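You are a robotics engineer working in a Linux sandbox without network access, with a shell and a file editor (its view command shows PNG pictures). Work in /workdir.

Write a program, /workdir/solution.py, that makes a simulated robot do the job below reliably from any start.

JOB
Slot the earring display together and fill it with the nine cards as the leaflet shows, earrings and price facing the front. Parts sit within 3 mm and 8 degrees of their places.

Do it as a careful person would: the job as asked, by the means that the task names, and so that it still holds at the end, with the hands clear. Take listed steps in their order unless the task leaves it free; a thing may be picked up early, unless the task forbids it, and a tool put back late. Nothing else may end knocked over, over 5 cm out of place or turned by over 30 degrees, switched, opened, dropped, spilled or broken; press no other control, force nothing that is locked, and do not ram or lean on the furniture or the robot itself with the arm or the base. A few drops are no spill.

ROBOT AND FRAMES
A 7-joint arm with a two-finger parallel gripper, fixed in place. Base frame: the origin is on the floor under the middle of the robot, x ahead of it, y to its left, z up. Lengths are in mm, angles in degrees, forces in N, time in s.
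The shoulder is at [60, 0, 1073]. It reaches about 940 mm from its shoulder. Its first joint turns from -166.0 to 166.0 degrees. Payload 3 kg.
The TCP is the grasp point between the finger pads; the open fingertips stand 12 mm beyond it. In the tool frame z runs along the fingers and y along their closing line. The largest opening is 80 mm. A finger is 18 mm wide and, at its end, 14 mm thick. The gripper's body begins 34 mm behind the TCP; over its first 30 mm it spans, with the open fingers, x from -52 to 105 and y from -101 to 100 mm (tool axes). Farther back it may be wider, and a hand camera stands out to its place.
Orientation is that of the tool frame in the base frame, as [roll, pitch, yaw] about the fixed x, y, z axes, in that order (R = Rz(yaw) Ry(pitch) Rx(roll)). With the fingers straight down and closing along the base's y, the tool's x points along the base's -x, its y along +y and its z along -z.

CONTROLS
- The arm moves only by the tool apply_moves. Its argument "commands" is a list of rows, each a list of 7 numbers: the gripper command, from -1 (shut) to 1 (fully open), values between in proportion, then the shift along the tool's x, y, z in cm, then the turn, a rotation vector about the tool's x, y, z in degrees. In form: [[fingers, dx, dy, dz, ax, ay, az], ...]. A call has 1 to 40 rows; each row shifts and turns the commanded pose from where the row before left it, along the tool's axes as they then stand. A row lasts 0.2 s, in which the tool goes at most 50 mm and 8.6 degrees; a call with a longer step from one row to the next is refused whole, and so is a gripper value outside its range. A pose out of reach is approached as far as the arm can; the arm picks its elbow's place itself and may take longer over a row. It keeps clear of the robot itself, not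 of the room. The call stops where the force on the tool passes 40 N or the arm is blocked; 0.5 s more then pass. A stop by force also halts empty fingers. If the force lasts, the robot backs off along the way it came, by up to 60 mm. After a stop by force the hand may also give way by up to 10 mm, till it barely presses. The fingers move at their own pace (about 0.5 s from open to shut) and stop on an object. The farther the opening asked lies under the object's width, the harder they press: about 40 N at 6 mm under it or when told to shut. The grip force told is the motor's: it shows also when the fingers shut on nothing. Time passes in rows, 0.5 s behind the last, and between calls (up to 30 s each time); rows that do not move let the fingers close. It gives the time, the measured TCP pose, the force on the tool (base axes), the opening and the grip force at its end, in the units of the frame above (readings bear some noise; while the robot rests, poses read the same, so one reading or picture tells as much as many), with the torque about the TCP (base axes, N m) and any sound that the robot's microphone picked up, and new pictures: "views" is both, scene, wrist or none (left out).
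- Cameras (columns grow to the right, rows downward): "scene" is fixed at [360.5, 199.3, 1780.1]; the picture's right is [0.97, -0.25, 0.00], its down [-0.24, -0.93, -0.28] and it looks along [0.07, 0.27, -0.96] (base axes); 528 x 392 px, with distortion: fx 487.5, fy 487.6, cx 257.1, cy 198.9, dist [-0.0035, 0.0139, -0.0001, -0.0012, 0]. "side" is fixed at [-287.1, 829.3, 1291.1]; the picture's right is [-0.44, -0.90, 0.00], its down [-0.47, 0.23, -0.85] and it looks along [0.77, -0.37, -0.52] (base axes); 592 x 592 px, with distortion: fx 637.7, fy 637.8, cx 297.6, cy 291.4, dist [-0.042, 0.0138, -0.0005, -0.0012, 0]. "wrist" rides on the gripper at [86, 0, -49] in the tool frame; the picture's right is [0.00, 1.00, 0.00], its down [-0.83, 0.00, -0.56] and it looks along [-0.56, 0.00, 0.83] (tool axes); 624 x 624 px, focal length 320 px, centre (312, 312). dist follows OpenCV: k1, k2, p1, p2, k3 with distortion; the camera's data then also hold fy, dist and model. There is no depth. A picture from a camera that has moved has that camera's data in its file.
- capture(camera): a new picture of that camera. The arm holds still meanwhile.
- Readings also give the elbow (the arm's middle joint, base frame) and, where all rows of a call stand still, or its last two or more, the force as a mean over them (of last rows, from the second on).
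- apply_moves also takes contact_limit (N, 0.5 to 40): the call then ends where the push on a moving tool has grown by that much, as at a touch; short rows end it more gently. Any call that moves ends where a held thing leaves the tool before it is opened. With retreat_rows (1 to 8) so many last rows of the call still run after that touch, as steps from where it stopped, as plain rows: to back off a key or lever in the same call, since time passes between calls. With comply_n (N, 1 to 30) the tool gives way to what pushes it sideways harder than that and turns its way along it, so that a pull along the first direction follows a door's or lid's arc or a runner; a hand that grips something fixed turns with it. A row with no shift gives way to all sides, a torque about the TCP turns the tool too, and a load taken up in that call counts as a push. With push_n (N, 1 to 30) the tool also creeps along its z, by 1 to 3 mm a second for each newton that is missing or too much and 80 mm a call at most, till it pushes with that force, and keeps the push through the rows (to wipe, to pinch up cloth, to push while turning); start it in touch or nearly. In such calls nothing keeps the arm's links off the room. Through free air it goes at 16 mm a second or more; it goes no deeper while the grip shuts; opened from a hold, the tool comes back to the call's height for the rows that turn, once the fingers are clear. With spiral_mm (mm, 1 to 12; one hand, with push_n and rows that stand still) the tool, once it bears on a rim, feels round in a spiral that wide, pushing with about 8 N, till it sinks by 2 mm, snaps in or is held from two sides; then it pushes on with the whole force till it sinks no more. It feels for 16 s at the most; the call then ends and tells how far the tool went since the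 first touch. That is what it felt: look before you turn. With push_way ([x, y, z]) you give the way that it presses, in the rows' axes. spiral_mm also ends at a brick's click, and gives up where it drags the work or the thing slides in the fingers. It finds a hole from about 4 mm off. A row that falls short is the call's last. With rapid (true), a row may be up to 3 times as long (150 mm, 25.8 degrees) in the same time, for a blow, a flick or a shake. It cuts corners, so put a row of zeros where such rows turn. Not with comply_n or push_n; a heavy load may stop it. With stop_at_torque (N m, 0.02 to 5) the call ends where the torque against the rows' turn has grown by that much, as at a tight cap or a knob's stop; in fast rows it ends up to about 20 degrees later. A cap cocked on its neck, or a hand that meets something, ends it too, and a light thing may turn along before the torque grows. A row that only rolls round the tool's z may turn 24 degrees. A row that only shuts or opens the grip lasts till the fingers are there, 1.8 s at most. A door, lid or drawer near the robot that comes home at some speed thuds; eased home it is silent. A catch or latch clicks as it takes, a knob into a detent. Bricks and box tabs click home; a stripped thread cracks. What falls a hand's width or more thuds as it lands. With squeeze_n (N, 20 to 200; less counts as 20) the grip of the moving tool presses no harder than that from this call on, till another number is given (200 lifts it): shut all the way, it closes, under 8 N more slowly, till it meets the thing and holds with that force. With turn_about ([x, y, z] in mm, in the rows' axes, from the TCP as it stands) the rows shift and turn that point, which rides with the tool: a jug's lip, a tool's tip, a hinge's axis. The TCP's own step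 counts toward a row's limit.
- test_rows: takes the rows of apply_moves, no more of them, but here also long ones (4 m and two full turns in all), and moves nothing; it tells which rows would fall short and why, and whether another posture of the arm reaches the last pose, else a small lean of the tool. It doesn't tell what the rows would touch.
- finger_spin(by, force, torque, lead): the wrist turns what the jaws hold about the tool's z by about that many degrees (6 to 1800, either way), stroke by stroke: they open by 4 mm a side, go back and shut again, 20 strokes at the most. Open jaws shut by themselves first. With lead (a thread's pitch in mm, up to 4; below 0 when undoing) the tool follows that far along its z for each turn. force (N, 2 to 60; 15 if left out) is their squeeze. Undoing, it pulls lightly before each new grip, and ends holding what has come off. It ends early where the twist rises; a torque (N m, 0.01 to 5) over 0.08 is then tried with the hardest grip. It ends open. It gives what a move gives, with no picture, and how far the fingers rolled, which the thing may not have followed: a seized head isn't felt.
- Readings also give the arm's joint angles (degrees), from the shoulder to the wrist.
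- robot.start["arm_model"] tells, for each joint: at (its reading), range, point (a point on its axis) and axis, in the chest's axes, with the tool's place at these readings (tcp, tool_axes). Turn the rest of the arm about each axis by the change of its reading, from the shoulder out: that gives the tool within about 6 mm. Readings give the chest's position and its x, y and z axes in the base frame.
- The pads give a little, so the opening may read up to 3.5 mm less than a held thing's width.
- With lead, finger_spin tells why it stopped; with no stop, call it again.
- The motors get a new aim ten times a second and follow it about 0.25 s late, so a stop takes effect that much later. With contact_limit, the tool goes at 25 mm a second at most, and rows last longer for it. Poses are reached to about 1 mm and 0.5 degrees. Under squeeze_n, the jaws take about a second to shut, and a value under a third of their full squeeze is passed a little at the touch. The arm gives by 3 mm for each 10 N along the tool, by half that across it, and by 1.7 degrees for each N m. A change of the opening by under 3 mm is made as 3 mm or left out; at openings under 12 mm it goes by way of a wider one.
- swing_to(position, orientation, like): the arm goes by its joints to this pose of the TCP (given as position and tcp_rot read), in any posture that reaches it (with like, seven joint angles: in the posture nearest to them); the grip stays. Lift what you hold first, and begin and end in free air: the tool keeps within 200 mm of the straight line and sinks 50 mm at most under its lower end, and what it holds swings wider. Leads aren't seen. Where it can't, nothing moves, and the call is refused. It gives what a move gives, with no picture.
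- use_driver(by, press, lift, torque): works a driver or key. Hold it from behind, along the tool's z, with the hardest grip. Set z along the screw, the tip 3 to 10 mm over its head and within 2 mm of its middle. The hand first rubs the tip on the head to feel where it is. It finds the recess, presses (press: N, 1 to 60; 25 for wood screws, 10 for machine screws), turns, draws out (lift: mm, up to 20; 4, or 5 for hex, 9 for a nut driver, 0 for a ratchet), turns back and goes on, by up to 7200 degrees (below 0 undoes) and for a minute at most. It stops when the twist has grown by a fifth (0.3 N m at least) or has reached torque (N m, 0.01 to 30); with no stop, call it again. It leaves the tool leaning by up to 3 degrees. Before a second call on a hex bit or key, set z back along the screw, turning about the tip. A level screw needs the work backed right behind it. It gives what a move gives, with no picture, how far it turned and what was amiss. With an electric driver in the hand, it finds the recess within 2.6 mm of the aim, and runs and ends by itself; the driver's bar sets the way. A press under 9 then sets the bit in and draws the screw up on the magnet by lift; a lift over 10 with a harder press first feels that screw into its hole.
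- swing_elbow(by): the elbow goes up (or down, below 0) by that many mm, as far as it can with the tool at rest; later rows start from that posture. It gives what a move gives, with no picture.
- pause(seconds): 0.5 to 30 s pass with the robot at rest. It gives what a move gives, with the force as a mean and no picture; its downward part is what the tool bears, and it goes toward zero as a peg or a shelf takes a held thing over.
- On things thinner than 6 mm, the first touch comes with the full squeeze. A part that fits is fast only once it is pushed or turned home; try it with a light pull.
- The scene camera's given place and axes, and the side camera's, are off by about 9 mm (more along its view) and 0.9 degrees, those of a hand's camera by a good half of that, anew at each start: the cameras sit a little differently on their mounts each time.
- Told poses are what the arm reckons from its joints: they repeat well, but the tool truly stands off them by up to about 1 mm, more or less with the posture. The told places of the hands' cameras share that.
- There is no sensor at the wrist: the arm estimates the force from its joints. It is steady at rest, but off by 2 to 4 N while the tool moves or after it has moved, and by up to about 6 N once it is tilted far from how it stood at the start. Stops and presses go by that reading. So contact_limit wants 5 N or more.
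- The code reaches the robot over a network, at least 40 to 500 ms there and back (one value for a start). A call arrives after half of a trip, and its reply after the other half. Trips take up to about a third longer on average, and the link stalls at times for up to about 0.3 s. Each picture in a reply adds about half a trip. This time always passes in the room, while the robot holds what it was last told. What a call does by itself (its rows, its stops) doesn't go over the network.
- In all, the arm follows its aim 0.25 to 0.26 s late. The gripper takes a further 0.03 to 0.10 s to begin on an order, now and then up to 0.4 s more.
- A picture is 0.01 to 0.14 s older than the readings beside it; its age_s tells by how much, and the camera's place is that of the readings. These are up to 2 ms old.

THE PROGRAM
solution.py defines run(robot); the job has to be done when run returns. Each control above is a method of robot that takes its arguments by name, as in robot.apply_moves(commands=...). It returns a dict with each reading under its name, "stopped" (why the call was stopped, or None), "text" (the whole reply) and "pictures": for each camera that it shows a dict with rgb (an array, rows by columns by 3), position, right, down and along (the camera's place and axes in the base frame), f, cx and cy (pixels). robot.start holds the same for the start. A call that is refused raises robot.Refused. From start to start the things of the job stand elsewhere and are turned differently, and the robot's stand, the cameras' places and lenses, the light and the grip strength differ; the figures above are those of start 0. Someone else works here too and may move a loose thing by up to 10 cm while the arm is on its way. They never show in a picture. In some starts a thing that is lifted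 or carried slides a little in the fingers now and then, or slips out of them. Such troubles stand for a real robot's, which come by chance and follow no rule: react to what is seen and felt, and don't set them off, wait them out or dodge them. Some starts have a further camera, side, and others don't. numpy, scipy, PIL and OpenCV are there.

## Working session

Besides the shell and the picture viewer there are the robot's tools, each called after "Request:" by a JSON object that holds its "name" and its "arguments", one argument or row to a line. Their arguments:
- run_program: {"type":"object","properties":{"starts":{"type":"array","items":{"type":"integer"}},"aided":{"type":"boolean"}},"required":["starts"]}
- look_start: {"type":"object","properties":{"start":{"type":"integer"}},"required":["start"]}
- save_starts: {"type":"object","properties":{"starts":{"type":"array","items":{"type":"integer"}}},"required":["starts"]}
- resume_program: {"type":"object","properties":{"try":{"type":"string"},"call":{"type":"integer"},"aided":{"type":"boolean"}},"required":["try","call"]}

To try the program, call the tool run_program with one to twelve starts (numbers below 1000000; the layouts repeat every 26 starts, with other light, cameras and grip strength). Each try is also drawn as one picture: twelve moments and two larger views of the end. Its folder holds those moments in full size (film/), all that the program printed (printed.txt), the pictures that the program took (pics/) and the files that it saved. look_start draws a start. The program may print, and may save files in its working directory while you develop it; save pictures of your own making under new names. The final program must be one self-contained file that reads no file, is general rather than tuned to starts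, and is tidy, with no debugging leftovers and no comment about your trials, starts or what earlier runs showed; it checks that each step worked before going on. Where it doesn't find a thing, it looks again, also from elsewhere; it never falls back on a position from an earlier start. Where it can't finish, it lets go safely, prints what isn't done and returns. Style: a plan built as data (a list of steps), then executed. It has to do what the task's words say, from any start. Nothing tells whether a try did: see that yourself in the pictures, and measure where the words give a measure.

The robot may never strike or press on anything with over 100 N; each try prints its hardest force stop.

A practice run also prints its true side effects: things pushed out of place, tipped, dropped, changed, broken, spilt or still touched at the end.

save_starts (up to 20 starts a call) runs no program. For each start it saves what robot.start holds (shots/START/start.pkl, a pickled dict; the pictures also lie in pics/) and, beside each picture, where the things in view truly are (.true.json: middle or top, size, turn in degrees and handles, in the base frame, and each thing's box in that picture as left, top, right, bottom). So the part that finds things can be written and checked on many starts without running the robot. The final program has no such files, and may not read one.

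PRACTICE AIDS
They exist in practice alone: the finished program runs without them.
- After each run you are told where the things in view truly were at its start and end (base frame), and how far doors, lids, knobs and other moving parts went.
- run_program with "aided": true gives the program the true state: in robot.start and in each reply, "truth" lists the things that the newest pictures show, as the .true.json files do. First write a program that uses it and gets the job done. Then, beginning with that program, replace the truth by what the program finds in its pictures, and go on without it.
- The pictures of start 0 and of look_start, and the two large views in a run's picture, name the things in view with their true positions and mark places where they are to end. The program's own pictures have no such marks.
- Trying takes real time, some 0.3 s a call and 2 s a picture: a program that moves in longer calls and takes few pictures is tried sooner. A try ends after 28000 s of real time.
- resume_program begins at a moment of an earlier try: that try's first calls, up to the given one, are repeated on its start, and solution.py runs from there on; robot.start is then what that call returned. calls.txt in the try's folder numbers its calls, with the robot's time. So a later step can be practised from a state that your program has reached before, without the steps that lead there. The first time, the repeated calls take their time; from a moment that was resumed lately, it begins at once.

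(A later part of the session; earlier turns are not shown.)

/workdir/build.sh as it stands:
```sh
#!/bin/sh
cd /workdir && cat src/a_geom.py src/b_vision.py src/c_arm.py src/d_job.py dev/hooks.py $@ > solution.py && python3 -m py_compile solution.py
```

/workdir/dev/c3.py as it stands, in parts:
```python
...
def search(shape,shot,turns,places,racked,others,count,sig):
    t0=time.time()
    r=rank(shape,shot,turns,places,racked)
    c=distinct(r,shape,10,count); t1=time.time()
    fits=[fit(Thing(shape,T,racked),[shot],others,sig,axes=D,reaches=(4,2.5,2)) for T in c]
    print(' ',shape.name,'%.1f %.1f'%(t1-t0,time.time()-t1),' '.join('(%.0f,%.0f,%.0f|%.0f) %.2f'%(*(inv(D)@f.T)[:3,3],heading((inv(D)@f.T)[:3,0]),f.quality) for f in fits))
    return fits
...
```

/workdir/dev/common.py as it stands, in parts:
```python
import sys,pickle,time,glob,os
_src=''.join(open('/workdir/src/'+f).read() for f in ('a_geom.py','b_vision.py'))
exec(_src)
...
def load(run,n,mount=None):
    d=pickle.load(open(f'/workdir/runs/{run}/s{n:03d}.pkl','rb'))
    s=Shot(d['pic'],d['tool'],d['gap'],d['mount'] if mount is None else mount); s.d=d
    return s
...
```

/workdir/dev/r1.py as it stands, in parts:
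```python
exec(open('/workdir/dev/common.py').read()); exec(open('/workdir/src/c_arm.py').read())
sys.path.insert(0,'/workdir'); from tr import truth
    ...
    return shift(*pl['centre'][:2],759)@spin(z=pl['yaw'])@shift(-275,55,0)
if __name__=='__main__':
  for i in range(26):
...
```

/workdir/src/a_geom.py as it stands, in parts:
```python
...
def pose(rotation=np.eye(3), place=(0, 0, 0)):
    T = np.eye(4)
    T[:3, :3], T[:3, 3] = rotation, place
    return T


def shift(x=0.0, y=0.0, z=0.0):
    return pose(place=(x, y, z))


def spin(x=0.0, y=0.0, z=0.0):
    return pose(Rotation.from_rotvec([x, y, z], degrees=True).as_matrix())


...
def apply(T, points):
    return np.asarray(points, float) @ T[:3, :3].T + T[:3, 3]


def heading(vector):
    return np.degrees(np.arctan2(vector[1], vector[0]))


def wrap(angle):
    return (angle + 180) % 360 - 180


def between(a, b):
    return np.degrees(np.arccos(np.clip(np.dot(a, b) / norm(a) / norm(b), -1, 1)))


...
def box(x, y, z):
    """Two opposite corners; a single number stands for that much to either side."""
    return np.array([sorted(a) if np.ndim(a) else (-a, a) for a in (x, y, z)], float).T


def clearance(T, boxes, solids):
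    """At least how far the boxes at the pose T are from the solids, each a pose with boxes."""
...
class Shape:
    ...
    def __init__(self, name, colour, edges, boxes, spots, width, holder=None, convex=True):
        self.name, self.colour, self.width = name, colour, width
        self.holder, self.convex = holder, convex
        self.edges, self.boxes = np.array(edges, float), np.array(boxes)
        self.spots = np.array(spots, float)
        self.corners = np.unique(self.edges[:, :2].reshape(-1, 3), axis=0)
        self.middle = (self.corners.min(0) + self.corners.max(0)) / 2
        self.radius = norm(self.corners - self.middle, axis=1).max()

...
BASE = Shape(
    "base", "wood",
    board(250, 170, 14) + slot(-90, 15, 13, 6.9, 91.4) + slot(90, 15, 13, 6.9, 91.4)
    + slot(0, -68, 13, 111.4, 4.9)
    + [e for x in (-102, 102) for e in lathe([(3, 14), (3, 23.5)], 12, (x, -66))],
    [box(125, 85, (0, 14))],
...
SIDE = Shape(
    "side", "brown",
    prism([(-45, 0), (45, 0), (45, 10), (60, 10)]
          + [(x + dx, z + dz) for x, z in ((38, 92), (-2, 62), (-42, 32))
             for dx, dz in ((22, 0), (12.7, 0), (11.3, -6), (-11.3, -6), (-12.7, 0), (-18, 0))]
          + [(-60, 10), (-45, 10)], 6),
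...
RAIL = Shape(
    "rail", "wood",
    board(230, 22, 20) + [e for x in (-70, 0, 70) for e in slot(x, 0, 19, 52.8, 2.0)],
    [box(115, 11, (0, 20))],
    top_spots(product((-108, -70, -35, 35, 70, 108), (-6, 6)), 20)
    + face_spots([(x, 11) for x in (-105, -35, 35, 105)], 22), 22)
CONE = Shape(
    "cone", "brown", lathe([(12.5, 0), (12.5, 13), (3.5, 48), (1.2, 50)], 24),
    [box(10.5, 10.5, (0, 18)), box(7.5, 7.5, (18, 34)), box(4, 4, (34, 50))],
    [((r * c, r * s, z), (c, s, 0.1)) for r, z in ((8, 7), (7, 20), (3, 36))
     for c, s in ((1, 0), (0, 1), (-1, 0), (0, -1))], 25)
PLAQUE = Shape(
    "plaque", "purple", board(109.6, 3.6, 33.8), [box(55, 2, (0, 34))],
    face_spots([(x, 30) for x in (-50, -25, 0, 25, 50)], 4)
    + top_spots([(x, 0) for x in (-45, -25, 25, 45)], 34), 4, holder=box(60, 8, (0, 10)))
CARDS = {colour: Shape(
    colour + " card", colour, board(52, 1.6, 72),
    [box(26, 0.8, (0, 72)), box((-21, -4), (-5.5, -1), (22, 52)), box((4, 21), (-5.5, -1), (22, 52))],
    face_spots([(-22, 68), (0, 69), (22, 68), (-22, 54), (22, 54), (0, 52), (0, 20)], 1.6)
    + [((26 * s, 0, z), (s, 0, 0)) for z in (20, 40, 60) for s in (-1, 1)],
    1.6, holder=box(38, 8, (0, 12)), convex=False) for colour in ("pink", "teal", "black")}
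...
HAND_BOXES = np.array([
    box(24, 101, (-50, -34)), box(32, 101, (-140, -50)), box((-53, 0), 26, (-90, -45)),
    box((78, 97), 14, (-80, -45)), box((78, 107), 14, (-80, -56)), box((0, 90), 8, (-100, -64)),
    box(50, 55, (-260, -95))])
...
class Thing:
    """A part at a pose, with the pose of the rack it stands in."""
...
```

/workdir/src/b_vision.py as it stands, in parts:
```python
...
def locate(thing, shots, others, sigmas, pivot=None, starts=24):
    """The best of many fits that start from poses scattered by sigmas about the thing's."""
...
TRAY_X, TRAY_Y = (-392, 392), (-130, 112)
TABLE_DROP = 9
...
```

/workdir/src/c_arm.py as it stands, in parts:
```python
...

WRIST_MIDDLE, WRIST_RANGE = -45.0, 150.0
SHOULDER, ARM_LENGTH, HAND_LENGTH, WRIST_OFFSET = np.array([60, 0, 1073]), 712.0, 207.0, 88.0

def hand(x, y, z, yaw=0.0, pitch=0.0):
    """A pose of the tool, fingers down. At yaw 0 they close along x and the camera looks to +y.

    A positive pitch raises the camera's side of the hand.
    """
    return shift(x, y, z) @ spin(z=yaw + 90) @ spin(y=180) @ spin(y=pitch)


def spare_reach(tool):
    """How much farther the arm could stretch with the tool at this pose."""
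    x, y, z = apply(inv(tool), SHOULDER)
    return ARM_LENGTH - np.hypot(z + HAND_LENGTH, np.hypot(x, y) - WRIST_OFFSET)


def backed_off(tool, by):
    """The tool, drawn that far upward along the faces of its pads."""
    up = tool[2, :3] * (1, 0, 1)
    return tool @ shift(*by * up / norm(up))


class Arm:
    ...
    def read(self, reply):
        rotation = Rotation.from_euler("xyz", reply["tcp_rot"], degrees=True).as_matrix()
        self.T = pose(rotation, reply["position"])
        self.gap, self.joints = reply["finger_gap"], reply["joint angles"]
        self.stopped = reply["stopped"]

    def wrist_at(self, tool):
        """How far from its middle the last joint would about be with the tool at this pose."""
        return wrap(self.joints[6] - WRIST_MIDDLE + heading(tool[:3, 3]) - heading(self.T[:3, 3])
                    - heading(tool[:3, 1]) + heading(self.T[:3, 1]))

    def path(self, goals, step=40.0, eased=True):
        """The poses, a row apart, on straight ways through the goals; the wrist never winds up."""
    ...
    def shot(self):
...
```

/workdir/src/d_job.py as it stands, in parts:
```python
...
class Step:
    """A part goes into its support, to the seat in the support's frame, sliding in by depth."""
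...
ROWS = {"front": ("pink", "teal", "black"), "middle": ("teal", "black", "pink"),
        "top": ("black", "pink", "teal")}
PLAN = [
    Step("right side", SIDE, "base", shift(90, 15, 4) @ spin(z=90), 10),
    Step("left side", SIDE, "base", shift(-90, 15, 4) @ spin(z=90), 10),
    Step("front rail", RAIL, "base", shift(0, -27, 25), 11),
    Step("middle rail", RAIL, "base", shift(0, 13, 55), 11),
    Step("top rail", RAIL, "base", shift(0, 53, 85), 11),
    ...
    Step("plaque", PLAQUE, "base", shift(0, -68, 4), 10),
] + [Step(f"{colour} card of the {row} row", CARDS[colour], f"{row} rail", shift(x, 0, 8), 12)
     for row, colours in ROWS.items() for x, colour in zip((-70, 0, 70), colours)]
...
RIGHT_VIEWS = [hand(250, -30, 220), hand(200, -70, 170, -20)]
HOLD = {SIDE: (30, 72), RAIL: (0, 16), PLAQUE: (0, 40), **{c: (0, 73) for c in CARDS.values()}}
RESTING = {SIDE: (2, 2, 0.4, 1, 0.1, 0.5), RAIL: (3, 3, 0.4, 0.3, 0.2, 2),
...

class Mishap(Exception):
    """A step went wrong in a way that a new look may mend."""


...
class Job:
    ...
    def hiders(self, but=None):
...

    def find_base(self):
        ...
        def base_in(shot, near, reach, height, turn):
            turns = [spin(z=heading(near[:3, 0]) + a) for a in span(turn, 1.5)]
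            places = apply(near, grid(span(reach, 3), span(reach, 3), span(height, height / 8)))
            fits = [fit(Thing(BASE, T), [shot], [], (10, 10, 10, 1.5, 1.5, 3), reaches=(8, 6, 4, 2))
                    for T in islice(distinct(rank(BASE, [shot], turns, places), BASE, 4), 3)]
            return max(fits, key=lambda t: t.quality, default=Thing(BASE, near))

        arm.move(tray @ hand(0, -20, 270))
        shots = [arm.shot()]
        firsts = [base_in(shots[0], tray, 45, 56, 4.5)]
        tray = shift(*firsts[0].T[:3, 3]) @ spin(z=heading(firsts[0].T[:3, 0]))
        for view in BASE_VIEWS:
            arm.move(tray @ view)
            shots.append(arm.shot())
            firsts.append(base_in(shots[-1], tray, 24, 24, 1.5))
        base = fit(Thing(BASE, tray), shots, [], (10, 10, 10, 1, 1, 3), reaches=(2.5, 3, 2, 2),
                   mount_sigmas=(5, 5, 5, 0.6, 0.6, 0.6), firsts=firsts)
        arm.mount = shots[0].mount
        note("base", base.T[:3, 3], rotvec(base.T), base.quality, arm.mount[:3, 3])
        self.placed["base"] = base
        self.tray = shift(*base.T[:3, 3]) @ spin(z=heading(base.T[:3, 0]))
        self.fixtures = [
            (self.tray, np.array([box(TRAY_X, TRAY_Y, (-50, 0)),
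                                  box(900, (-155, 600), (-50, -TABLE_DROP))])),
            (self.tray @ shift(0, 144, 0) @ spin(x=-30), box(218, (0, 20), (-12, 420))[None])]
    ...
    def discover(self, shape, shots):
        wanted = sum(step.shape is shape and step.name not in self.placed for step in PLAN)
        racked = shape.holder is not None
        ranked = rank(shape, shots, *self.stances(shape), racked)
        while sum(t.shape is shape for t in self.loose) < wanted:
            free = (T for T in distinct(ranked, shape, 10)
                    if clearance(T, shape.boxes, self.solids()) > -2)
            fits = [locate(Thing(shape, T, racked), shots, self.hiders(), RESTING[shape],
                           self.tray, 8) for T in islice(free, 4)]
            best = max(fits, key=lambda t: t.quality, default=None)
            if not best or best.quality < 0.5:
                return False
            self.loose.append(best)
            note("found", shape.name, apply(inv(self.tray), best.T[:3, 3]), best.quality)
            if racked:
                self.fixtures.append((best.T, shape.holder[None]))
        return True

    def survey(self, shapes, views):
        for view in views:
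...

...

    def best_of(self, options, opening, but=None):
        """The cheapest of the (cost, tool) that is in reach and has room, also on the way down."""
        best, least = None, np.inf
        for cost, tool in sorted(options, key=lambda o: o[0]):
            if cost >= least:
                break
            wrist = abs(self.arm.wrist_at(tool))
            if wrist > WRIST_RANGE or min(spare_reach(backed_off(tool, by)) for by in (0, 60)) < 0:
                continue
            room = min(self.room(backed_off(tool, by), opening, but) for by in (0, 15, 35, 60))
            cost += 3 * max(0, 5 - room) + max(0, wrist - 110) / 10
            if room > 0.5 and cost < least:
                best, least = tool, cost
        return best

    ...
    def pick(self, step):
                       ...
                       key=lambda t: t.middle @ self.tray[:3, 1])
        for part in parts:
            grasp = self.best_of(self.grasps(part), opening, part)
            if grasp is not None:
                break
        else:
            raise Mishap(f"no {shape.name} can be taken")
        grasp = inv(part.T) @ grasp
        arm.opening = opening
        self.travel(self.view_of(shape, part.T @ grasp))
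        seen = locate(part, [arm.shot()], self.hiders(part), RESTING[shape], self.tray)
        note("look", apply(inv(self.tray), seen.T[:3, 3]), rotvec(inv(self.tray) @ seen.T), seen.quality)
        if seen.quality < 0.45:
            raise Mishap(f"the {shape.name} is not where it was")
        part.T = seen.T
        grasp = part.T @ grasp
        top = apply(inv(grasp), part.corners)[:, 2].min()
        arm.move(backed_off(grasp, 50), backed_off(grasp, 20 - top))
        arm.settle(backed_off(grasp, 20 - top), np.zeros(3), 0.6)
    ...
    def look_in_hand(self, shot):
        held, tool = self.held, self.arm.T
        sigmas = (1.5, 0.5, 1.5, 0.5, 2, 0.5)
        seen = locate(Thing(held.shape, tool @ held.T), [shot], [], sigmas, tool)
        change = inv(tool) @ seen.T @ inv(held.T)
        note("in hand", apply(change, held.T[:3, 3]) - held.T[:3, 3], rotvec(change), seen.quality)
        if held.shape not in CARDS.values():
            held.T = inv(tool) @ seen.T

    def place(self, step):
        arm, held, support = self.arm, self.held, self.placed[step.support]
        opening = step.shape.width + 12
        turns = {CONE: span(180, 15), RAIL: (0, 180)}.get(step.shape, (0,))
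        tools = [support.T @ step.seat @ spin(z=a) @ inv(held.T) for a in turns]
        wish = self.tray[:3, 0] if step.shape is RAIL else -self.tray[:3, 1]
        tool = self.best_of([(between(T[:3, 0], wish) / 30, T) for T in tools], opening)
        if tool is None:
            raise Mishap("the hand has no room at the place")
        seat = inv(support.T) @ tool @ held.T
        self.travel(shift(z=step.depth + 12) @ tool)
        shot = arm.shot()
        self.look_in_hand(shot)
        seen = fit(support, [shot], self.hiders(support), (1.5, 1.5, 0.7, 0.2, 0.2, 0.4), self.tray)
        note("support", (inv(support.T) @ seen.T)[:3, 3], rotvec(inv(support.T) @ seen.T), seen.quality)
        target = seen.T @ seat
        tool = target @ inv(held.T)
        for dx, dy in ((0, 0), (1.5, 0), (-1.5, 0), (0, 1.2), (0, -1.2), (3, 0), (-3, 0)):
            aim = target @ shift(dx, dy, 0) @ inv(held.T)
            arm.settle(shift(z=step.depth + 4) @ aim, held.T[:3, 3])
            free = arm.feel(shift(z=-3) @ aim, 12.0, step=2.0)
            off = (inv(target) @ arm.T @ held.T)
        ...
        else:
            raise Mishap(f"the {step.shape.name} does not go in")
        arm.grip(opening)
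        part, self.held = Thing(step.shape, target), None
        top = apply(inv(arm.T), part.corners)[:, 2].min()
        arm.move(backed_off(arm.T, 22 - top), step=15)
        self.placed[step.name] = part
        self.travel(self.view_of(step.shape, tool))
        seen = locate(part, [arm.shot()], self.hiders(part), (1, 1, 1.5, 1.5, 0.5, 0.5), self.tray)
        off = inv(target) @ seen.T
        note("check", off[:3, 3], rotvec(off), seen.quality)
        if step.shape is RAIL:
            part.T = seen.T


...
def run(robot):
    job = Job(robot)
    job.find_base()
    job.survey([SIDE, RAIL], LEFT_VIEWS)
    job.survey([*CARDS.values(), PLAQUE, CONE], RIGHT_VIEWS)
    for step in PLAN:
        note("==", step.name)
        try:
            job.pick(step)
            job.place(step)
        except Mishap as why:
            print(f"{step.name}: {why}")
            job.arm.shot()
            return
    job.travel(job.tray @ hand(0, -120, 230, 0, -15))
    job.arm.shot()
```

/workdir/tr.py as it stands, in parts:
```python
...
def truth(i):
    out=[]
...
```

View /workdir/v1.png

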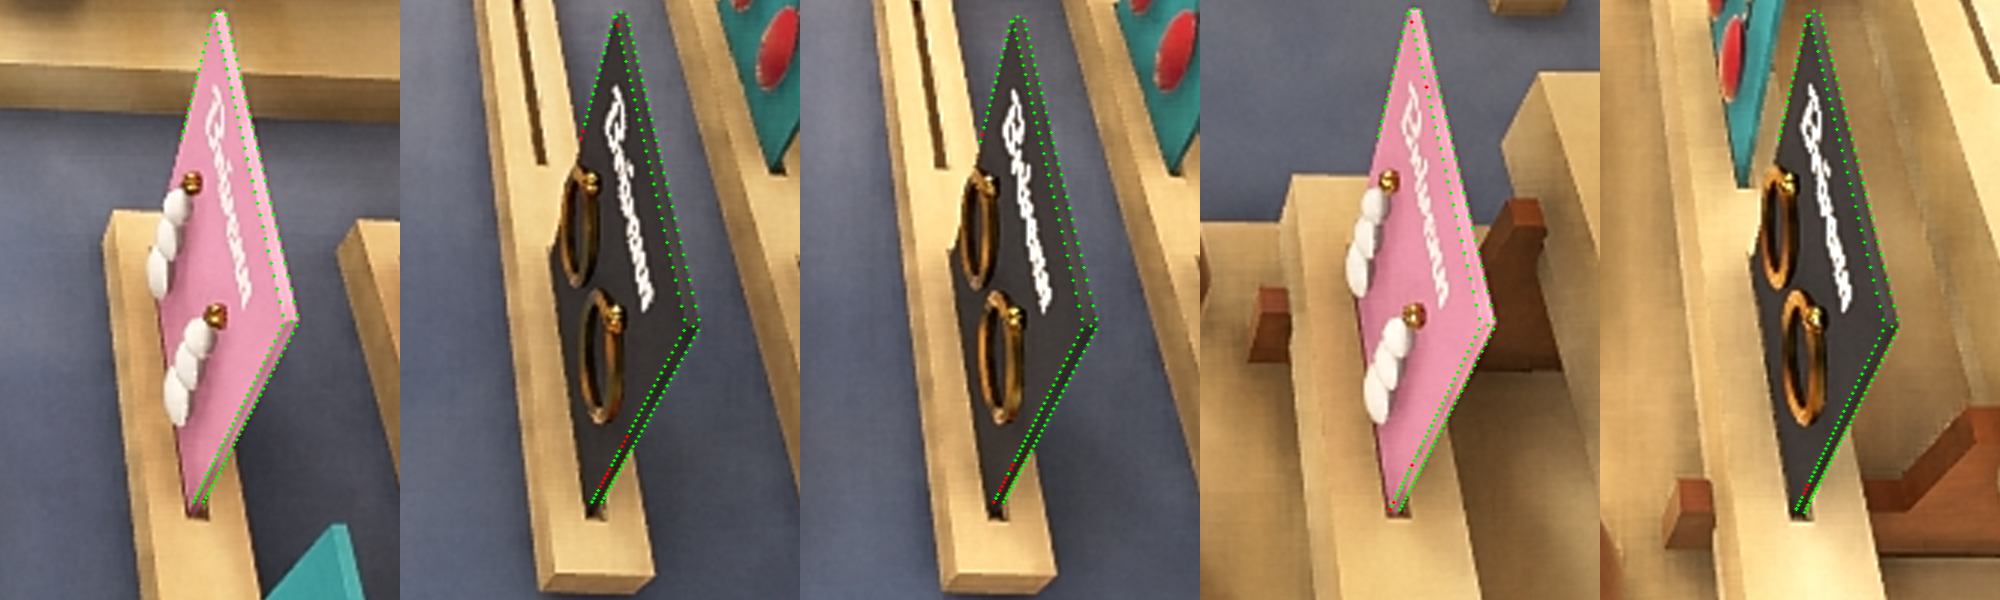

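```bash
cd /workdir && python3 - <<'E'
p='/workdir/src/d_job.py'
s=open(p).read()
s=s.replace('shift(x, 0, 8), 12)','shift(x, 0, 10), 10)')
a=s.index('HOLD = {'); b=s.index('class Mishap')
s=s[:a]+'''HOLDS = {SIDE: [(30, 74), (48, 80)], RAIL: [(0, 16), (-35, 16), (35, 16)],
         PLAQUE: [(0, 40), (-30, 40), (30, 40)],
         **{c: [(0, 73), (-14, 73), (14, 73)] for c in CARDS.values()}}
RESTING = {SIDE: (2, 2, 0.4, 1, 0.1, 0.5), RAIL: (3, 3, 0.4, 0.3, 0.2, 2),
           CONE: (3, 3, 0.4, 0.2, 0.2, 0.01), PLAQUE: (2, 2, 0.4, 2, 0.1, 0.5),
           **{c: (1.5, 1.5, 0.4, 2.5, 0.1, 0.5) for c in CARDS.values()}}


'''+s[b:]
s=s.replace("(10, 10, 10, 1.5, 1.5, 3), reaches=(8, 6, 4, 2))","(10, 10, 10, 1.5, 1.5, 3), T, (8, 6, 4, 2))")
s=s.replace('''(10, 10, 10, 1, 1, 3), reaches=(2.5, 3, 2, 2),
                   mount_sigmas=(5, 5, 5, 0.6, 0.6, 0.6), firsts=firsts)''','''(10, 10, 10, 1, 1, 3), tray, (2.5, 3, 2, 2),
                   firsts, mount_sigmas=(5, 5, 5, 0.6, 0.6, 0.6))''')
s=s.replace('''RESTING[shape],
                           self.tray, 8) for T''','''RESTING[shape],
                           starts=8) for T''')
a=s.index('    def best_of('); b=s.index('        arm.opening = opening')
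s=s[:a]+'''    def possible(self, options, opening, but=None):
        """Those (cost, tool) that are in reach and have room on the way down, cheapest first."""
        result = []
        for cost, tool in options:
            wrist = abs(self.arm.wrist_at(tool))
            spare = min(spare_reach(backed_off(tool, by)) for by in (0, 50))
            if wrist < WRIST_RANGE and spare > 0 and self.room(tool, opening, but) > 0.5:
                room = min(self.room(backed_off(tool, by), opening, but) for by in (0, 12, 25, 50))
                cost += 2 * max(0, 5 - room) + max(0, wrist - 110) / 10 + max(0, 18 - spare) / 4
                result += [(cost, tool)] * int(room > 0.5)
        return sorted(result, key=lambda r: r[0])

    # The stages of a step

    def grasps(self, part):
        if part.shape is CONE:
            foot = shift(*part.T[:3, 3]) @ pose(self.tray[:3, :3])
            options = [(abs(yaw) / 90 + abs(pitch) / 10, foot @ hand(0, 0, 18, yaw, pitch))
                       for yaw in span(180, 15) for pitch in span(30, 10)]
        else:
            options = [(bool(i) + 3 * (yaw < 0) + abs(pitch) / 10, part.T @ hand(x, 0, z, yaw, pitch))
                       for i, (x, z) in enumerate(HOLDS[part.shape])
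                       for yaw in (90, -90) for pitch in span(40, 5)]
        options = [o for o in options if clearance(o[1], HAND_BOXES, [part.solid]) > 1.5]
        return self.possible(options, part.shape.width + part.shape.slack, part)

    def seatings(self, step, held):
        """The tool's poses that bring a part, held at that pose, to its seat."""
        seat = self.placed[step.support].T @ step.seat
        turns = {CONE: span(180, 15), RAIL: (0, 180)}.get(step.shape, (0,))
        wish = self.tray[:3, 0] if step.shape is RAIL else -self.tray[:3, 1]
        tools = [seat @ spin(z=a) @ inv(held) for a in turns]
        return self.possible([(between(T[:3, 0], wish) / 30 * (len(turns) > 1), T) for T in tools],
                             step.shape.width + step.shape.slack)

    def choose(self, step):
        """The part for a step and the grasp that suits both taking and seating it."""
        options = []
        for part in (t for t in self.loose if t.shape is step.shape):
            behind = apply(inv(self.tray), part.middle)[1] / 10
            for cost, grasp in self.grasps(part)[:12]:
                options += [(cost + more + behind, part, grasp)
                            for more, _ in self.seatings(step, inv(grasp) @ part.T)[:1]]
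        if not options:
            raise Mishap(f"no {step.shape.name} can be taken")
        return min(options, key=lambda o: o[0])[1:]

    def view_of(self, shape, grasp):
        """A pose over a grasp from which the part shows well; thin parts are seen from aside."""
        aside = grasp[:3, 1] * -np.sign(grasp[:3, 1] @ (self.tray[:3, 1] + self.tray[:3, 0] / 2))
        return shift(*aside * (50 if shape.width < 10 else 0)) @ shift(z=50) @ grasp

    def pick(self, step):
        arm, shape = self.arm, step.shape
        opening = shape.width + shape.slack
        part, grasp = self.choose(step)
        grasp = inv(part.T) @ grasp
        note("grasp", grasp[:3, 3], between(grasp[:3, 2], (0, 0, -1)))
'''+s[b:]
s=s.replace("self.hiders(part), RESTING[shape], self.tray)","self.hiders(part), RESTING[shape])")
a=s.index("        opening = step.shape.width + 12"); b=s.index("        seat = inv(support.T) @ tool")
s=s[:a]+'''        opening = step.shape.width + step.shape.slack
        options = self.seatings(step, held.T)
        if not options:
            raise Mishap("the hand has no room at the place")
        tool = options[0][1]
'''+s[b:]
s=s.replace("(1.5, 1.5, 0.7, 0.2, 0.2, 0.4), self.tray)","(1.5, 1.5, 0.7, 0.2, 0.2, 0.4), support.T)")
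s=s.replace("seen = locate(part, [arm.shot()], self.hiders(part), (1, 1, 1.5, 1.5, 0.5, 0.5), self.tray)","seen = locate(part, [arm.shot()], self.hiders(part), (1, 1, 1.5, 3 if step.shape.width < 5 else 1, 0.5, 0.5))")
s=s.replace('''        if step.shape is RAIL:
            part.T = seen.T''','''        if seen.quality > 0.6 and step.shape is not CONE:
            part.T = seen.T''')
s=s.replace('''        if held.shape not in CARDS.values():
            held.T = inv(tool) @ seen.T''','''        held.T = inv(tool) @ seen.T''')
s=s.replace("sigmas = (1.5, 0.5, 1.5, 0.5, 2, 0.5)","sigmas = (0.2, 0.5, 0.2, 0.5, 0.1, 0.5) if held.shape.width < 2 else (1.5, 0.5, 1.5, 0.5, 2, 0.5)")
open(p,'w').write(s)
p='/workdir/src/a_geom.py'
s=open(p).read()
s=s.replace("self.holder, self.convex = holder, convex","self.holder, self.convex = holder, convex\n        self.slack = 9 if name == 'rail' else 15")
open(p,'w').write(s)
p='/workdir/src/c_arm.py'
s=open(p).read()
s=s.replace("712.0, 207.0","716.0, 207.0")
open(p,'w').write(s)
E
cat > dev/plan_all.py <<'E'
import sys
exec(''.join(open('/workdir/src/'+f).read() for f in ('a_geom.py','b_vision.py','c_arm.py','d_job.py')))
def note(*a): pass
sys.path.insert(0,'/workdir'); from tr import truth
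import pickle,time
def trayof(i):
    pl=[t for t in truth(i) if 'plaque' in t['name']][0]
    return shift(*pl['centre'][:2],759)@spin(z=pl['yaw'])@shift(-275,55,0)
class R: pass
def mock(i,cones=None):
    r=R(); r.start=pickle.load(open(f'/workdir/shots/{i}/start.pkl','rb')); j=Job(r); D=j.tray=trayof(i)
    j.placed['base']=Thing(BASE,D)
    j.fixtures=[(D,np.array([box(TRAY_X,TRAY_Y,(-50,0)),box(900,(-155,600),(-50,-TABLE_DROP))])),(D@shift(0,144,0)@spin(x=-30),box(218,(0,20),(-12,420))[None])]
    j.loose=[Thing(SIDE,D@shift(-275,y,0),True) for y in (50,95)]+[Thing(PLAQUE,D@shift(275,-55,0),True)]
    j.loose+=[Thing(c,D@shift(x,y,0)@spin(x=3),True) for c,x in zip(CARDS.values(),(199.5,275,350.5)) for y in (-5,45,95)]
    j.fixtures+=[(t.T,t.shape.holder[None]) for t in j.loose]
    j.loose+=[Thing(RAIL,D@shift(-272,y,0)) for y in (-90,-45,0)]
    j.loose+=[Thing(CONE,D@T) for T in (cones or [shift(x,-110,0) for x in (180,280)])]
    return j
if __name__=='__main__':
  for i in map(int,sys.argv[1:]):
    j=mock(i); o=[]; t0=time.time()
    for step in PLAN:
        try: part,g=j.choose(step)
        except Mishap as e: o.append('FAIL '+step.name); continue
        G=inv(part.T)@g; pitch=np.degrees(np.arcsin(G[2,0])); room=j.room(g,step.shape.width+step.shape.slack,part)
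        j.loose.remove(part); tool=j.seatings(step,inv(G))[0][1]; r2=j.room(tool,step.shape.width+step.shape.slack)
        if abs(pitch)>1 or spare_reach(g)<18: o.append('%s: x%.0f p%.0f y%.0f sp%.0f r%.0f/%.0f'%(step.name.replace(' card of the',''),G[0,3],pitch,heading(G[:3,0]),spare_reach(g),room,r2))
        j.placed[step.name]=Thing(step.shape,tool@inv(G)@spin(x=4.5*(step.shape.width<2)))
    print(i,'%.0fs'%(time.time()-t0),' | '.join(o))
E
python3 dev/plan_all.py 0 1 3 4 5 6 11 15 22
```

```text
0 5s 
1 5s left side: x30 p-15 y-0 sp20 r5/36Traceback (most recent call last):
  File "/workdir/dev/plan_all.py", line 24, in <module>
    try: part,g=j.choose(step)
                ~~~~~~~~^^^^^^
  File "<string>", line 847, in choose
  File "<string>", line 833, in seatings
KeyError: 'top rail'
```

```bash
cd /workdir && sed -i "s/except Mishap as e: o.append('FAIL '+step.name); continue/except Mishap as e:\n            o.append('FAIL '+step.name); j.loose.remove([t for t in j.loose if t.shape is step.shape][0]); j.placed[step.name]=Thing(step.shape,j.placed[step.support].T@step.seat); continue/" dev/plan_all.py && python3 dev/plan_all.py 3 4 5 6 11 15 22
```

```text
3 4s right side: x30 p-5 y-0 sp23 r5/39 | FAIL left side | black top row: x-0 p15 y-0 sp17 r28/24
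4 4s black top row: x-0 p10 y-0 sp21 r30/24
5 4s black top row: x-0 p25 y-0 sp18 r19/23
6 4s left side: x30 p-10 y-0 sp16 r7/43 | black middle row: x-0 p10 y-0 sp22 r16/20 | black top row: x-14 p35 y-0 sp5 r7/23 | teal top row: x-0 p25 y-0 sp18 r15/20
11 4s FAIL right side | teal middle row: x-0 p-0 y-0 sp18 r18/21 | black middle row: x-0 p25 y-0 sp17 r14/18 | FAIL black card of the top row | pink top row: x-0 p15 y-0 sp17 r12/24 | teal top row: x-14 p35 y-0 sp12 r6/8
15 4s left side: x30 p-15 y-0 sp7 r5/36 | black top row: x-0 p35 y-0 sp15 r7/23 | teal top row: x-0 p10 y-0 sp20 r23/24
22 4s left side: x30 p-10 y-0 sp17 r7/43 | black top row: x0 p15 y-0 sp20 r28/24
```

```bash
cd /workdir && cat > dev/r2.py <<'E'
import re,sys
src=open('/workdir/dev/plan_all.py').read().split("if __name__")[0]; exec(src)
np.set_printoptions(precision=1,suppress=True,linewidth=160)
rows=[]
for l in open('/workdir/runs/010_start0/replies.txt'):
    g=lambda k:eval(re.search(k+r': (\[.*?\])',l).group(1))
    T=pose(Rotation.from_euler('xyz',g('tcp_rot'),degrees=True).as_matrix(),g('position')); j=g('joint angles')
    rows.append((wrap(j[6]-heading(T[:2,3]-SHOULDER[:2])+heading(T[:3,1])-90),j[2],j[4],j[6]))
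print(np.array(rows)[::12].T)
j=mock(11); D=j.tray; print(j.arm.joints,j.arm.wrist_at(D@hand(90,45,78,180)),j.arm.wrist_at(D@hand(-245,50,78,-90)))
j=mock(3); D=j.tray; j.loose.pop(0); part=j.loose[0]
for yaw in (90,-90):
  for x,z in ((30,74),(48,80),(50,88),(52,92)):
    print(yaw,x,z,[ '%d:%.0f/%.0f/%.0f'%(p,spare_reach(g),j.room(g,21,part),clearance(g,HAND_BOXES,[part.solid])) for p in (15,20,25,30,35,40) for g in [part.T@hand(x,0,z,yaw,-p*np.sign(yaw))]],round(j.arm.wrist_at(part.T@hand(x,0,z,yaw))))
j=mock(11); D=j.tray; part=[t for t in j.loose if t.shape.colour=='black'][-1]
for lean in (3,5.4):
  part.T=D@shift(350.5,95.4,0)@spin(x=lean)
  for x,z in ((-14,73),(-20,74)):
    print(lean,x,z,[ '%d:%.0f/%.0f'%(p,spare_reach(g),j.room(g,17,part)) for p in (25,30,35,40,45,50) for g in [part.T@hand(x,0,z,90,p)]])
E
python3 dev/r2.py
```

```text
[[ -0.1   9.8   7.5  14.6  14.1  12.4  11.8   7.6  -5.3  16.4  13.2  16.5  13.1  14.9  10.8  13.4  13.7  13.8]
 [  0.3  20.7  20.8  25.   21.2  22.3  24.    9.7  20.   25.5  31.7  34.6  39.3  32.5  37.1  30.4  29.6  32.1]
 [  0.1 -20.3 -19.8 -23.2 -20.9 -19.4 -19.8 -10.5  -1.1 -25.  -19.8 -25.  -18.9 -22.2 -15.5 -20.  -20.7 -22.1]
 [ 38.  -54.9 -58.6 -43.3 -69.3 -71.  -72.3   2.6 -34.5 -93.5 -90.  -60.1 -62.5 -68.2 -71.6 -76.5 -75.9 -63.8]]
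[1.6, -13.7, 0.5, 134.1, 0.1, 59.5, 2.0] -150.35027726529427 144.4280454993767
90 30 74 ['15:-8/5/9', '20:-3/4/7', '25:1/2/5', '30:5/1/3', '35:7/-1/2', '40:10/-3/1'] -25
90 48 80 ['15:-2/8/19', '20:3/7/19', '25:7/5/18', '30:10/4/18', '35:13/2/17', '40:15/0/17'] -26
90 50 88 ['15:-1/12/28', '20:4/11/27', '25:8/9/26', '30:11/8/26', '35:14/6/25', '40:16/4/25'] -26
90 52 92 ['15:0/14/32', '20:5/13/31', '25:9/11/31', '30:12/10/30', '35:15/8/29', '40:17/6/29'] -26
-90 30 74 ['15:-8/5/9', '20:-3/4/7', '25:1/2/5', '30:5/1/3', '35:7/-1/2', '40:10/-3/1'] 155
-90 48 80 ['15:-2/8/19', '20:3/7/19', '25:7/5/18', '30:10/4/18', '35:13/2/17', '40:15/0/17'] 154
-90 50 88 ['15:-1/12/28', '20:4/11/27', '25:8/9/26', '30:11/8/26', '35:14/6/25', '40:16/4/25'] 154
-90 52 92 ['15:0/14/32', '20:5/13/31', '25:9/11/31', '30:12/10/30', '35:15/8/29', '40:17/6/29'] 154
3 -14 73 ['25:-22/14', '30:-18/13', '35:-14/7', '40:-11/1', '45:-9/-0', '50:-8/-0']
3 -20 74 ['25:-19/14', '30:-15/14', '35:-11/8', '40:-9/2', '45:-7/-0', '50:-5/-0']
5.4 -14 73 ['25:-13/11', '30:-9/9', '35:-6/6', '40:-3/1', '45:-2/-5', '50:-1/-11']
5.4 -20 74 ['25:-11/11', '30:-7/10', '35:-3/7', '40:-1/2', '45:1/-4', '50:2/-10']
```

```bash
cd /workdir && python3 - <<'E'
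p='/workdir/src/d_job.py'
s=open(p).read()
a=s.index('HOLDS = {'); b=s.index('RESTING = {')
s=s[:a]+'''HOLDS = {SIDE: [(30, 68), (44, 78)], RAIL: [(0, 10), (-35, 10), (35, 10)],
         PLAQUE: [(0, 34), (-30, 34), (30, 34)],
         **{c: [(0, 67), (-20, 66), (20, 66)] for c in CARDS.values()}}
'''+s[b:]
s=s.replace('''part.T @ hand(x, 0, z, yaw, pitch))''','''
                        part.T @ hand(x, 0, z, yaw, pitch) @ shift(z=-6))''').replace("for pitch in span(40, 5)]","for pitch in span(55, 5)]")
s=s.replace('''] + [Step(f"{colour} card of the {row} row", CARDS[colour], f"{row} rail", shift(x, 0, 10), 10)
     for row, colours in ROWS.items() for x, colour in zip((-70, 0, 70), colours)]''','''] + [Step(f"{colour} card of the {row} row", card, f"{row} rail",
          shift(70 * (colours.index(colour) - 1), 0, 10), 10)
     for row, colours in ROWS.items() for colour, card in CARDS.items()]''')
open(p,'w').write(s)
p='/workdir/src/c_arm.py'
s=open(p).read()
s=s.replace("-45.0, 150.0","-45.0, 160.0")
open(p,'w').write(s)
E
sed -i 's/@spin(x=3),True/@spin(x=5.4),True/' dev/plan_all.py
python3 dev/plan_all.py 3 6 11 15
cat > dev/r2.py <<'E'
src=open('/workdir/dev/plan_all.py').read().split("if __name__")[0]; exec(src)
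j=mock(3); D=j.tray; j.loose.pop(0); part=j.loose[0]
for c,g in j.grasps(part)[:5]:
    G=inv(part.T)@g; tool=D@PLAN[1].seat@G
    print(round(c,1),G[:3,3].round(),round(np.degrees(np.arcsin(G[2,0]))),round(j.arm.wrist_at(tool)),round(spare_reach(tool)),round(j.room(tool,21)))
E
python3 dev/r2.py
```

```text
3 5s FAIL left side | black top row: x-1 p5 y-0 sp18 r44/24
6 5s left side: x31 p-10 y-0 sp17 r7/42 | black middle row: x0 p-0 y-0 sp17 r20/21 | teal top row: x-2 p15 y-0 sp21 r25/24 | black top row: x-23 p35 y-0 sp16 r39/23
11 4s black middle row: x-2 p20 y-0 sp21 r15/18 | pink top row: x-1 p5 y-0 sp18 r21/24 | teal top row: x-23 p25 y-0 sp18 r13/10 | black top row: x-24 p40 y-0 sp0 r39/23
15 5s left side: x32 p-15 y-0 sp7 r5/34 | black top row: x-3 p25 y-0 sp20 r41/23
6.0 [47.  0. 83.] -30 -125 -59 8
6.4 [47.  0. 83.] -25 -125 -40 13
6.9 [46.  0. 84.] -20 -125 -20 20
8.9 [47.  0. 83.] -35 -125 -79 1
12.5 [33.  0. 73.] -25 -125 -26 21
```

```bash
cd /workdir && python3 - <<'E'
p='/workdir/src/d_job.py'
s=open(p).read()
s=s.replace('''    Step("right side", SIDE, "base", shift(90, 15, 4) @ spin(z=90), 10),
    Step("left side", SIDE, "base", shift(-90, 15, 4) @ spin(z=90), 10),
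''','''    Step("left side", SIDE, "base", shift(-90, 15, 4) @ spin(z=90), 10),
    Step("right side", SIDE, "base", shift(90, 15, 4) @ spin(z=90), 10),
''')
s=s.replace("max(0, 18 - spare) / 4","60 / (spare + 6)")
s=s.replace('''        note("==", step.name)
        try:
''','''        note("==", step.name)
        try:
            if step is PLAN[8]:
                job.loose = []
                job.fixtures = job.fixtures[:5]
                job.survey([*CARDS.values()], RIGHT_VIEWS)
''')
open(p,'w').write(s)
E
python3 dev/plan_all.py 1 3 6 11 15 22; ./build.sh
```

```text
1 5s right side: x32 p-15 y-0 sp21 r5/34
3 5s FAIL right side | black top row: x-1 p5 y-0 sp18 r44/24
6 4s right side: x31 p-5 y-0 sp12 r8/39 | black middle row: x-1 p5 y-0 sp25 r19/20 | teal top row: x-2 p15 y-0 sp21 r25/24 | black top row: x-23 p30 y-0 sp13 r39/23
11 4s black middle row: x-2 p20 y-0 sp21 r15/18 | pink top row: x-1 p5 y-0 sp18 r21/24 | teal top row: x-3 p30 y-0 sp15 r18/13 | black top row: x-25 p50 y-0 sp3 r21/23
15 5s right side: x32 p-15 y-0 sp7 r5/34 | black top row: x-2 p20 y-0 sp16 r41/23
22 5s right side: x31 p-10 y-0 sp18 r7/37 | black top row: x-1 p5 y-0 sp19 r44/24
```

Request:
{"name": "run_program", "arguments": {
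  "starts": [11,3,1,2]
}}

```text
start 11: the program ran to its end; ended at 443 s after 289 calls; force stops 0; side effects: none; picture: runs/011_start11/film.png
truly, at the start (base frame, mm): stepped side middle [430.0, 649.0, 805.0], turned -135.0 degrees; stepped side middle [462.0, 681.0, 805.0], turned -135.0 degrees; slotted rail middle [333.0, 548.0, 769.0], turned -44.0 degrees; pink display card middle [724.0, 272.0, 795.0], turned -45.0 degrees; teal display card middle [777.0, 219.0, 795.0], turned -45.0 degrees; black display card middle [831.0, 165.0, 795.0], turned -45.0 degrees; slotted rail middle [365.0, 580.0, 769.0], turned -46.0 degrees; teal display card middle [813.0, 254.0, 795.0], turned -45.0 degrees; black display card middle [866.0, 201.0, 795.0], turned -45.0 degrees; pink display card middle [759.0, 308.0, 795.0], turned -45.0 degrees; slotted rail middle [397.0, 612.0, 769.0], turned -45.0 degrees; black display card middle [901.0, 236.0, 795.0], turned -45.0 degrees; pink display card middle [795.0, 343.0, 795.0], turned -45.0 degrees; teal display card middle [848.0, 289.0, 795.0], turned -45.0 degrees; price plaque middle [745.0, 186.0, 776.0], turned -45.0 degrees; ring cone middle [734.0, 151.0, 784.0], turned 175.0 degrees
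truly, at the end (base frame, mm): stepped side middle [535.0, 493.0, 809.0], turned -45.0 degrees; stepped side middle [662.0, 365.0, 809.0], turned -45.0 degrees; slotted rail middle [569.0, 399.0, 794.0], turned -45.0 degrees; pink display card middle [517.0, 446.0, 830.0], turned -45.0 degrees; teal display card middle [566.0, 397.0, 830.0], turned -45.0 degrees; black display card middle [616.0, 346.0, 830.0], turned -45.0 degrees; slotted rail middle [597.0, 428.0, 824.0], turned -45.0 degrees; teal display card middle [545.0, 474.0, 860.0], turned -45.0 degrees; black display card middle [594.0, 425.0, 860.0], turned -45.0 degrees; pink display card middle [757.0, 305.0, 795.0], turned -45.0 degrees; slotted rail middle [625.0, 456.0, 854.0], turned -45.0 degrees; black display card middle [899.0, 233.0, 795.0], turned -45.0 degrees; pink display card middle [643.0, 375.0, 860.0], turned -45.0 degrees; teal display card middle [845.0, 286.0, 795.0], turned -45.0 degrees; price plaque middle [539.0, 371.0, 780.0], turned -45.0 degrees; ring cone middle [613.0, 299.0, 798.0], turned 174.0 degrees
pink card of the top row: no pink card can be taken

start 3: the program ran to its end; ended at 90 s after 34 calls; force stops 0; side effects: none; picture: runs/011_start3/film.png
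truly, at the start (base frame, mm): stepped side middle [324.0, 755.0, 805.0], turned -135.0 degrees; stepped side middle [356.0, 787.0, 805.0], turned -135.0 degrees; slotted rail middle [227.0, 654.0, 769.0], turned -44.0 degrees; pink display card middle [618.0, 378.0, 795.0], turned -45.0 degrees; teal display card middle [671.0, 325.0, 795.0], turned -45.0 degrees; black display card middle [725.0, 271.0, 795.0], turned -45.0 degrees; slotted rail middle [259.0, 686.0, 769.0], turned -46.0 degrees; teal display card middle [707.0, 360.0, 795.0], turned -45.0 degrees; black display card middle [760.0, 307.0, 795.0], turned -45.0 degrees; pink display card middle [653.0, 414.0, 795.0], turned -45.0 degrees; slotted rail middle [291.0, 718.0, 769.0], turned -45.0 degrees; black display card middle [795.0, 342.0, 795.0], turned -45.0 degrees; pink display card middle [689.0, 449.0, 795.0], turned -45.0 degrees; teal display card middle [742.0, 395.0, 795.0], turned -45.0 degrees; price plaque middle [639.0, 292.0, 776.0], turned -45.0 degrees; ring cone middle [575.0, 366.0, 784.0], turned -96.0 degrees
truly, at the end (base frame, mm): stepped side middle [430.0, 600.0, 809.0], turned -45.0 degrees; stepped side middle [356.0, 787.0, 805.0], turned -135.0 degrees; slotted rail middle [227.0, 654.0, 769.0], turned -44.0 degrees; pink display card middle [618.0, 378.0, 795.0], turned -45.0 degrees; teal display card middle [671.0, 325.0, 795.0], turned -45.0 degrees; black display card middle [725.0, 271.0, 795.0], turned -45.0 degrees; slotted rail middle [259.0, 686.0, 769.0], turned -46.0 degrees; teal display card middle [706.0, 360.0, 795.0], turned -45.0 degrees; black display card middle [760.0, 307.0, 795.0], turned -45.0 degrees; pink display card middle [653.0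, 413.0, 795.0], turned -45.0 degrees; slotted rail middle [291.0, 718.0, 769.0], turned -45.0 degrees; black display card middle [795.0, 342.0, 795.0], turned -45.0 degrees; pink display card middle [688.0, 449.0, 795.0], turned -45.0 degrees; teal display card middle [742.0, 395.0, 795.0], turned -45.0 degrees; price plaque middle [639.0, 292.0, 776.0], turned -45.0 degrees; ring cone middle [575.0, 366.0, 784.0], turned -96.0 degrees
right side: no side can be taken

start 1: the program ran to its end; ended at 541 s after 352 calls; force stops 0; side effects: none; picture: runs/011_start1/film.png
truly, at the start (base frame, mm): stepped side middle [253.0, 755.0, 805.0], turned -135.0 degrees; stepped side middle [285.0, 787.0, 805.0], turned -135.0 degrees; slotted rail middle [156.0, 654.0, 769.0], turned -44.0 degrees; pink display card middle [547.0, 378.0, 795.0], turned -45.0 degrees; teal display card middle [600.0, 325.0, 795.0], turned -45.0 degrees; black display card middle [654.0, 271.0, 795.0], turned -45.0 degrees; slotted rail middle [188.0, 686.0, 769.0], turned -46.0 degrees; teal display card middle [636.0, 360.0, 795.0], turned -45.0 degrees; black display card middle [689.0, 307.0, 795.0], turned -45.0 degrees; pink display card middle [582.0, 414.0, 795.0], turned -45.0 degrees; slotted rail middle [220.0, 718.0, 769.0], turned -45.0 degrees; black display card middle [725.0, 342.0, 795.0], turned -45.0 degrees; pink display card middle [618.0, 449.0, 795.0], turned -45.0 degrees; teal display card middle [671.0, 396.0, 795.0], turned -45.0 degrees; price plaque middle [568.0, 292.0, 776.0], turned -45.0 degrees; ring cone middle [493.0, 288.0, 784.0], turned 140.0 degrees
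truly, at the end (base frame, mm): stepped side middle [358.0, 599.0, 809.0], turned -45.0 degrees; stepped side middle [485.0, 471.0, 809.0], turned -45.0 degrees; slotted rail middle [392.0, 505.0, 794.0], turned -45.0 degrees; pink display card middle [340.0, 552.0, 830.0], turned -45.0 degrees; teal display card middle [389.0, 502.0, 830.0], turned -45.0 degrees; black display card middle [438.0, 452.0, 830.0], turned -45.0 degrees; slotted rail middle [420.0, 533.0, 824.0], turned -45.0 degrees; teal display card middle [368.0, 580.0, 860.0], turned -45.0 degrees; black display card middle [418.0, 530.0, 860.0], turned -45.0 degrees; pink display card middle [466.0, 481.0, 860.0], turned -45.0 degrees; slotted rail middle [449.0, 561.0, 854.0], turned -45.0 degrees; black display card middle [396.0, 608.0, 890.0], turned -45.0 degrees; pink display card middle [446.0, 558.0, 890.0], turned -45.0 degrees; teal display card middle [495.0, 509.0, 890.0], turned -45.0 degrees; price plaque middle [362.0, 476.0, 780.0], turned -45.0 degrees; ring cone middle [435.0, 405.0, 798.0], turned 140.0 degrees

start 2: the program ran to its end; ended at 151 s after 79 calls; force stops 0; side effects: none; picture: runs/011_start2/film.png
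truly, at the start (base frame, mm): stepped side middle [289.0, 720.0, 805.0], turned -135.0 degrees; stepped side middle [320.0, 752.0, 805.0], turned -135.0 degrees; slotted rail middle [192.0, 619.0, 769.0], turned -44.0 degrees; pink display card middle [582.0, 343.0, 795.0], turned -45.0 degrees; teal display card middle [636.0, 289.0, 795.0], turned -45.0 degrees; black display card middle [689.0, 236.0, 795.0], turned -45.0 degrees; slotted rail middle [223.0, 651.0, 769.0], turned -46.0 degrees; teal display card middle [671.0, 325.0, 795.0], turned -45.0 degrees; black display card middle [725.0, 271.0, 795.0], turned -45.0 degrees; pink display card middle [618.0, 378.0, 795.0], turned -45.0 degrees; slotted rail middle [255.0, 682.0, 769.0], turned -45.0 degrees; black display card middle [760.0, 307.0, 795.0], turned -45.0 degrees; pink display card middle [653.0, 414.0, 795.0], turned -45.0 degrees; teal display card middle [707.0, 360.0, 795.0], turned -45.0 degrees; price plaque middle [603.0, 257.0, 776.0], turned -45.0 degrees; ring cone middle [582.0, 224.0, 784.0], turned -156.0 degrees
truly, at the end (base frame, mm): stepped side middle [394.0, 565.0, 809.0], turned -45.0 degrees; stepped side middle [522.0, 437.0, 809.0], turned -45.0 degrees; slotted rail middle [428.0, 472.0, 794.0], turned -45.0 degrees; pink display card middle [582.0, 343.0, 795.0], turned -45.0 degrees; teal display card middle [636.0, 289.0, 795.0], turned -45.0 degrees; black display card middle [689.0, 236.0, 795.0], turned -45.0 degrees; slotted rail middle [169.0, 616.0, 769.0], turned -46.0 degrees; teal display card middle [671.0, 324.0, 795.0], turned -45.0 degrees; black display card middle [724.0, 271.0, 795.0], turned -45.0 degrees; pink display card middle [617.0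, 378.0, 795.0], turned -45.0 degrees; slotted rail middle [255.0, 682.0, 769.0], turned -45.0 degrees; black display card middle [760.0, 306.0, 795.0], turned -45.0 degrees; pink display card middle [653.0, 413.0, 795.0], turned -45.0 degrees; teal display card middle [706.0, 360.0, 795.0], turned -45.0 degrees; price plaque middle [603.0, 257.0, 776.0], turned -45.0 degrees; ring cone middle [582.0, 224.0, 784.0], turned -156.0 degrees
middle rail: the rail is not where it was
```

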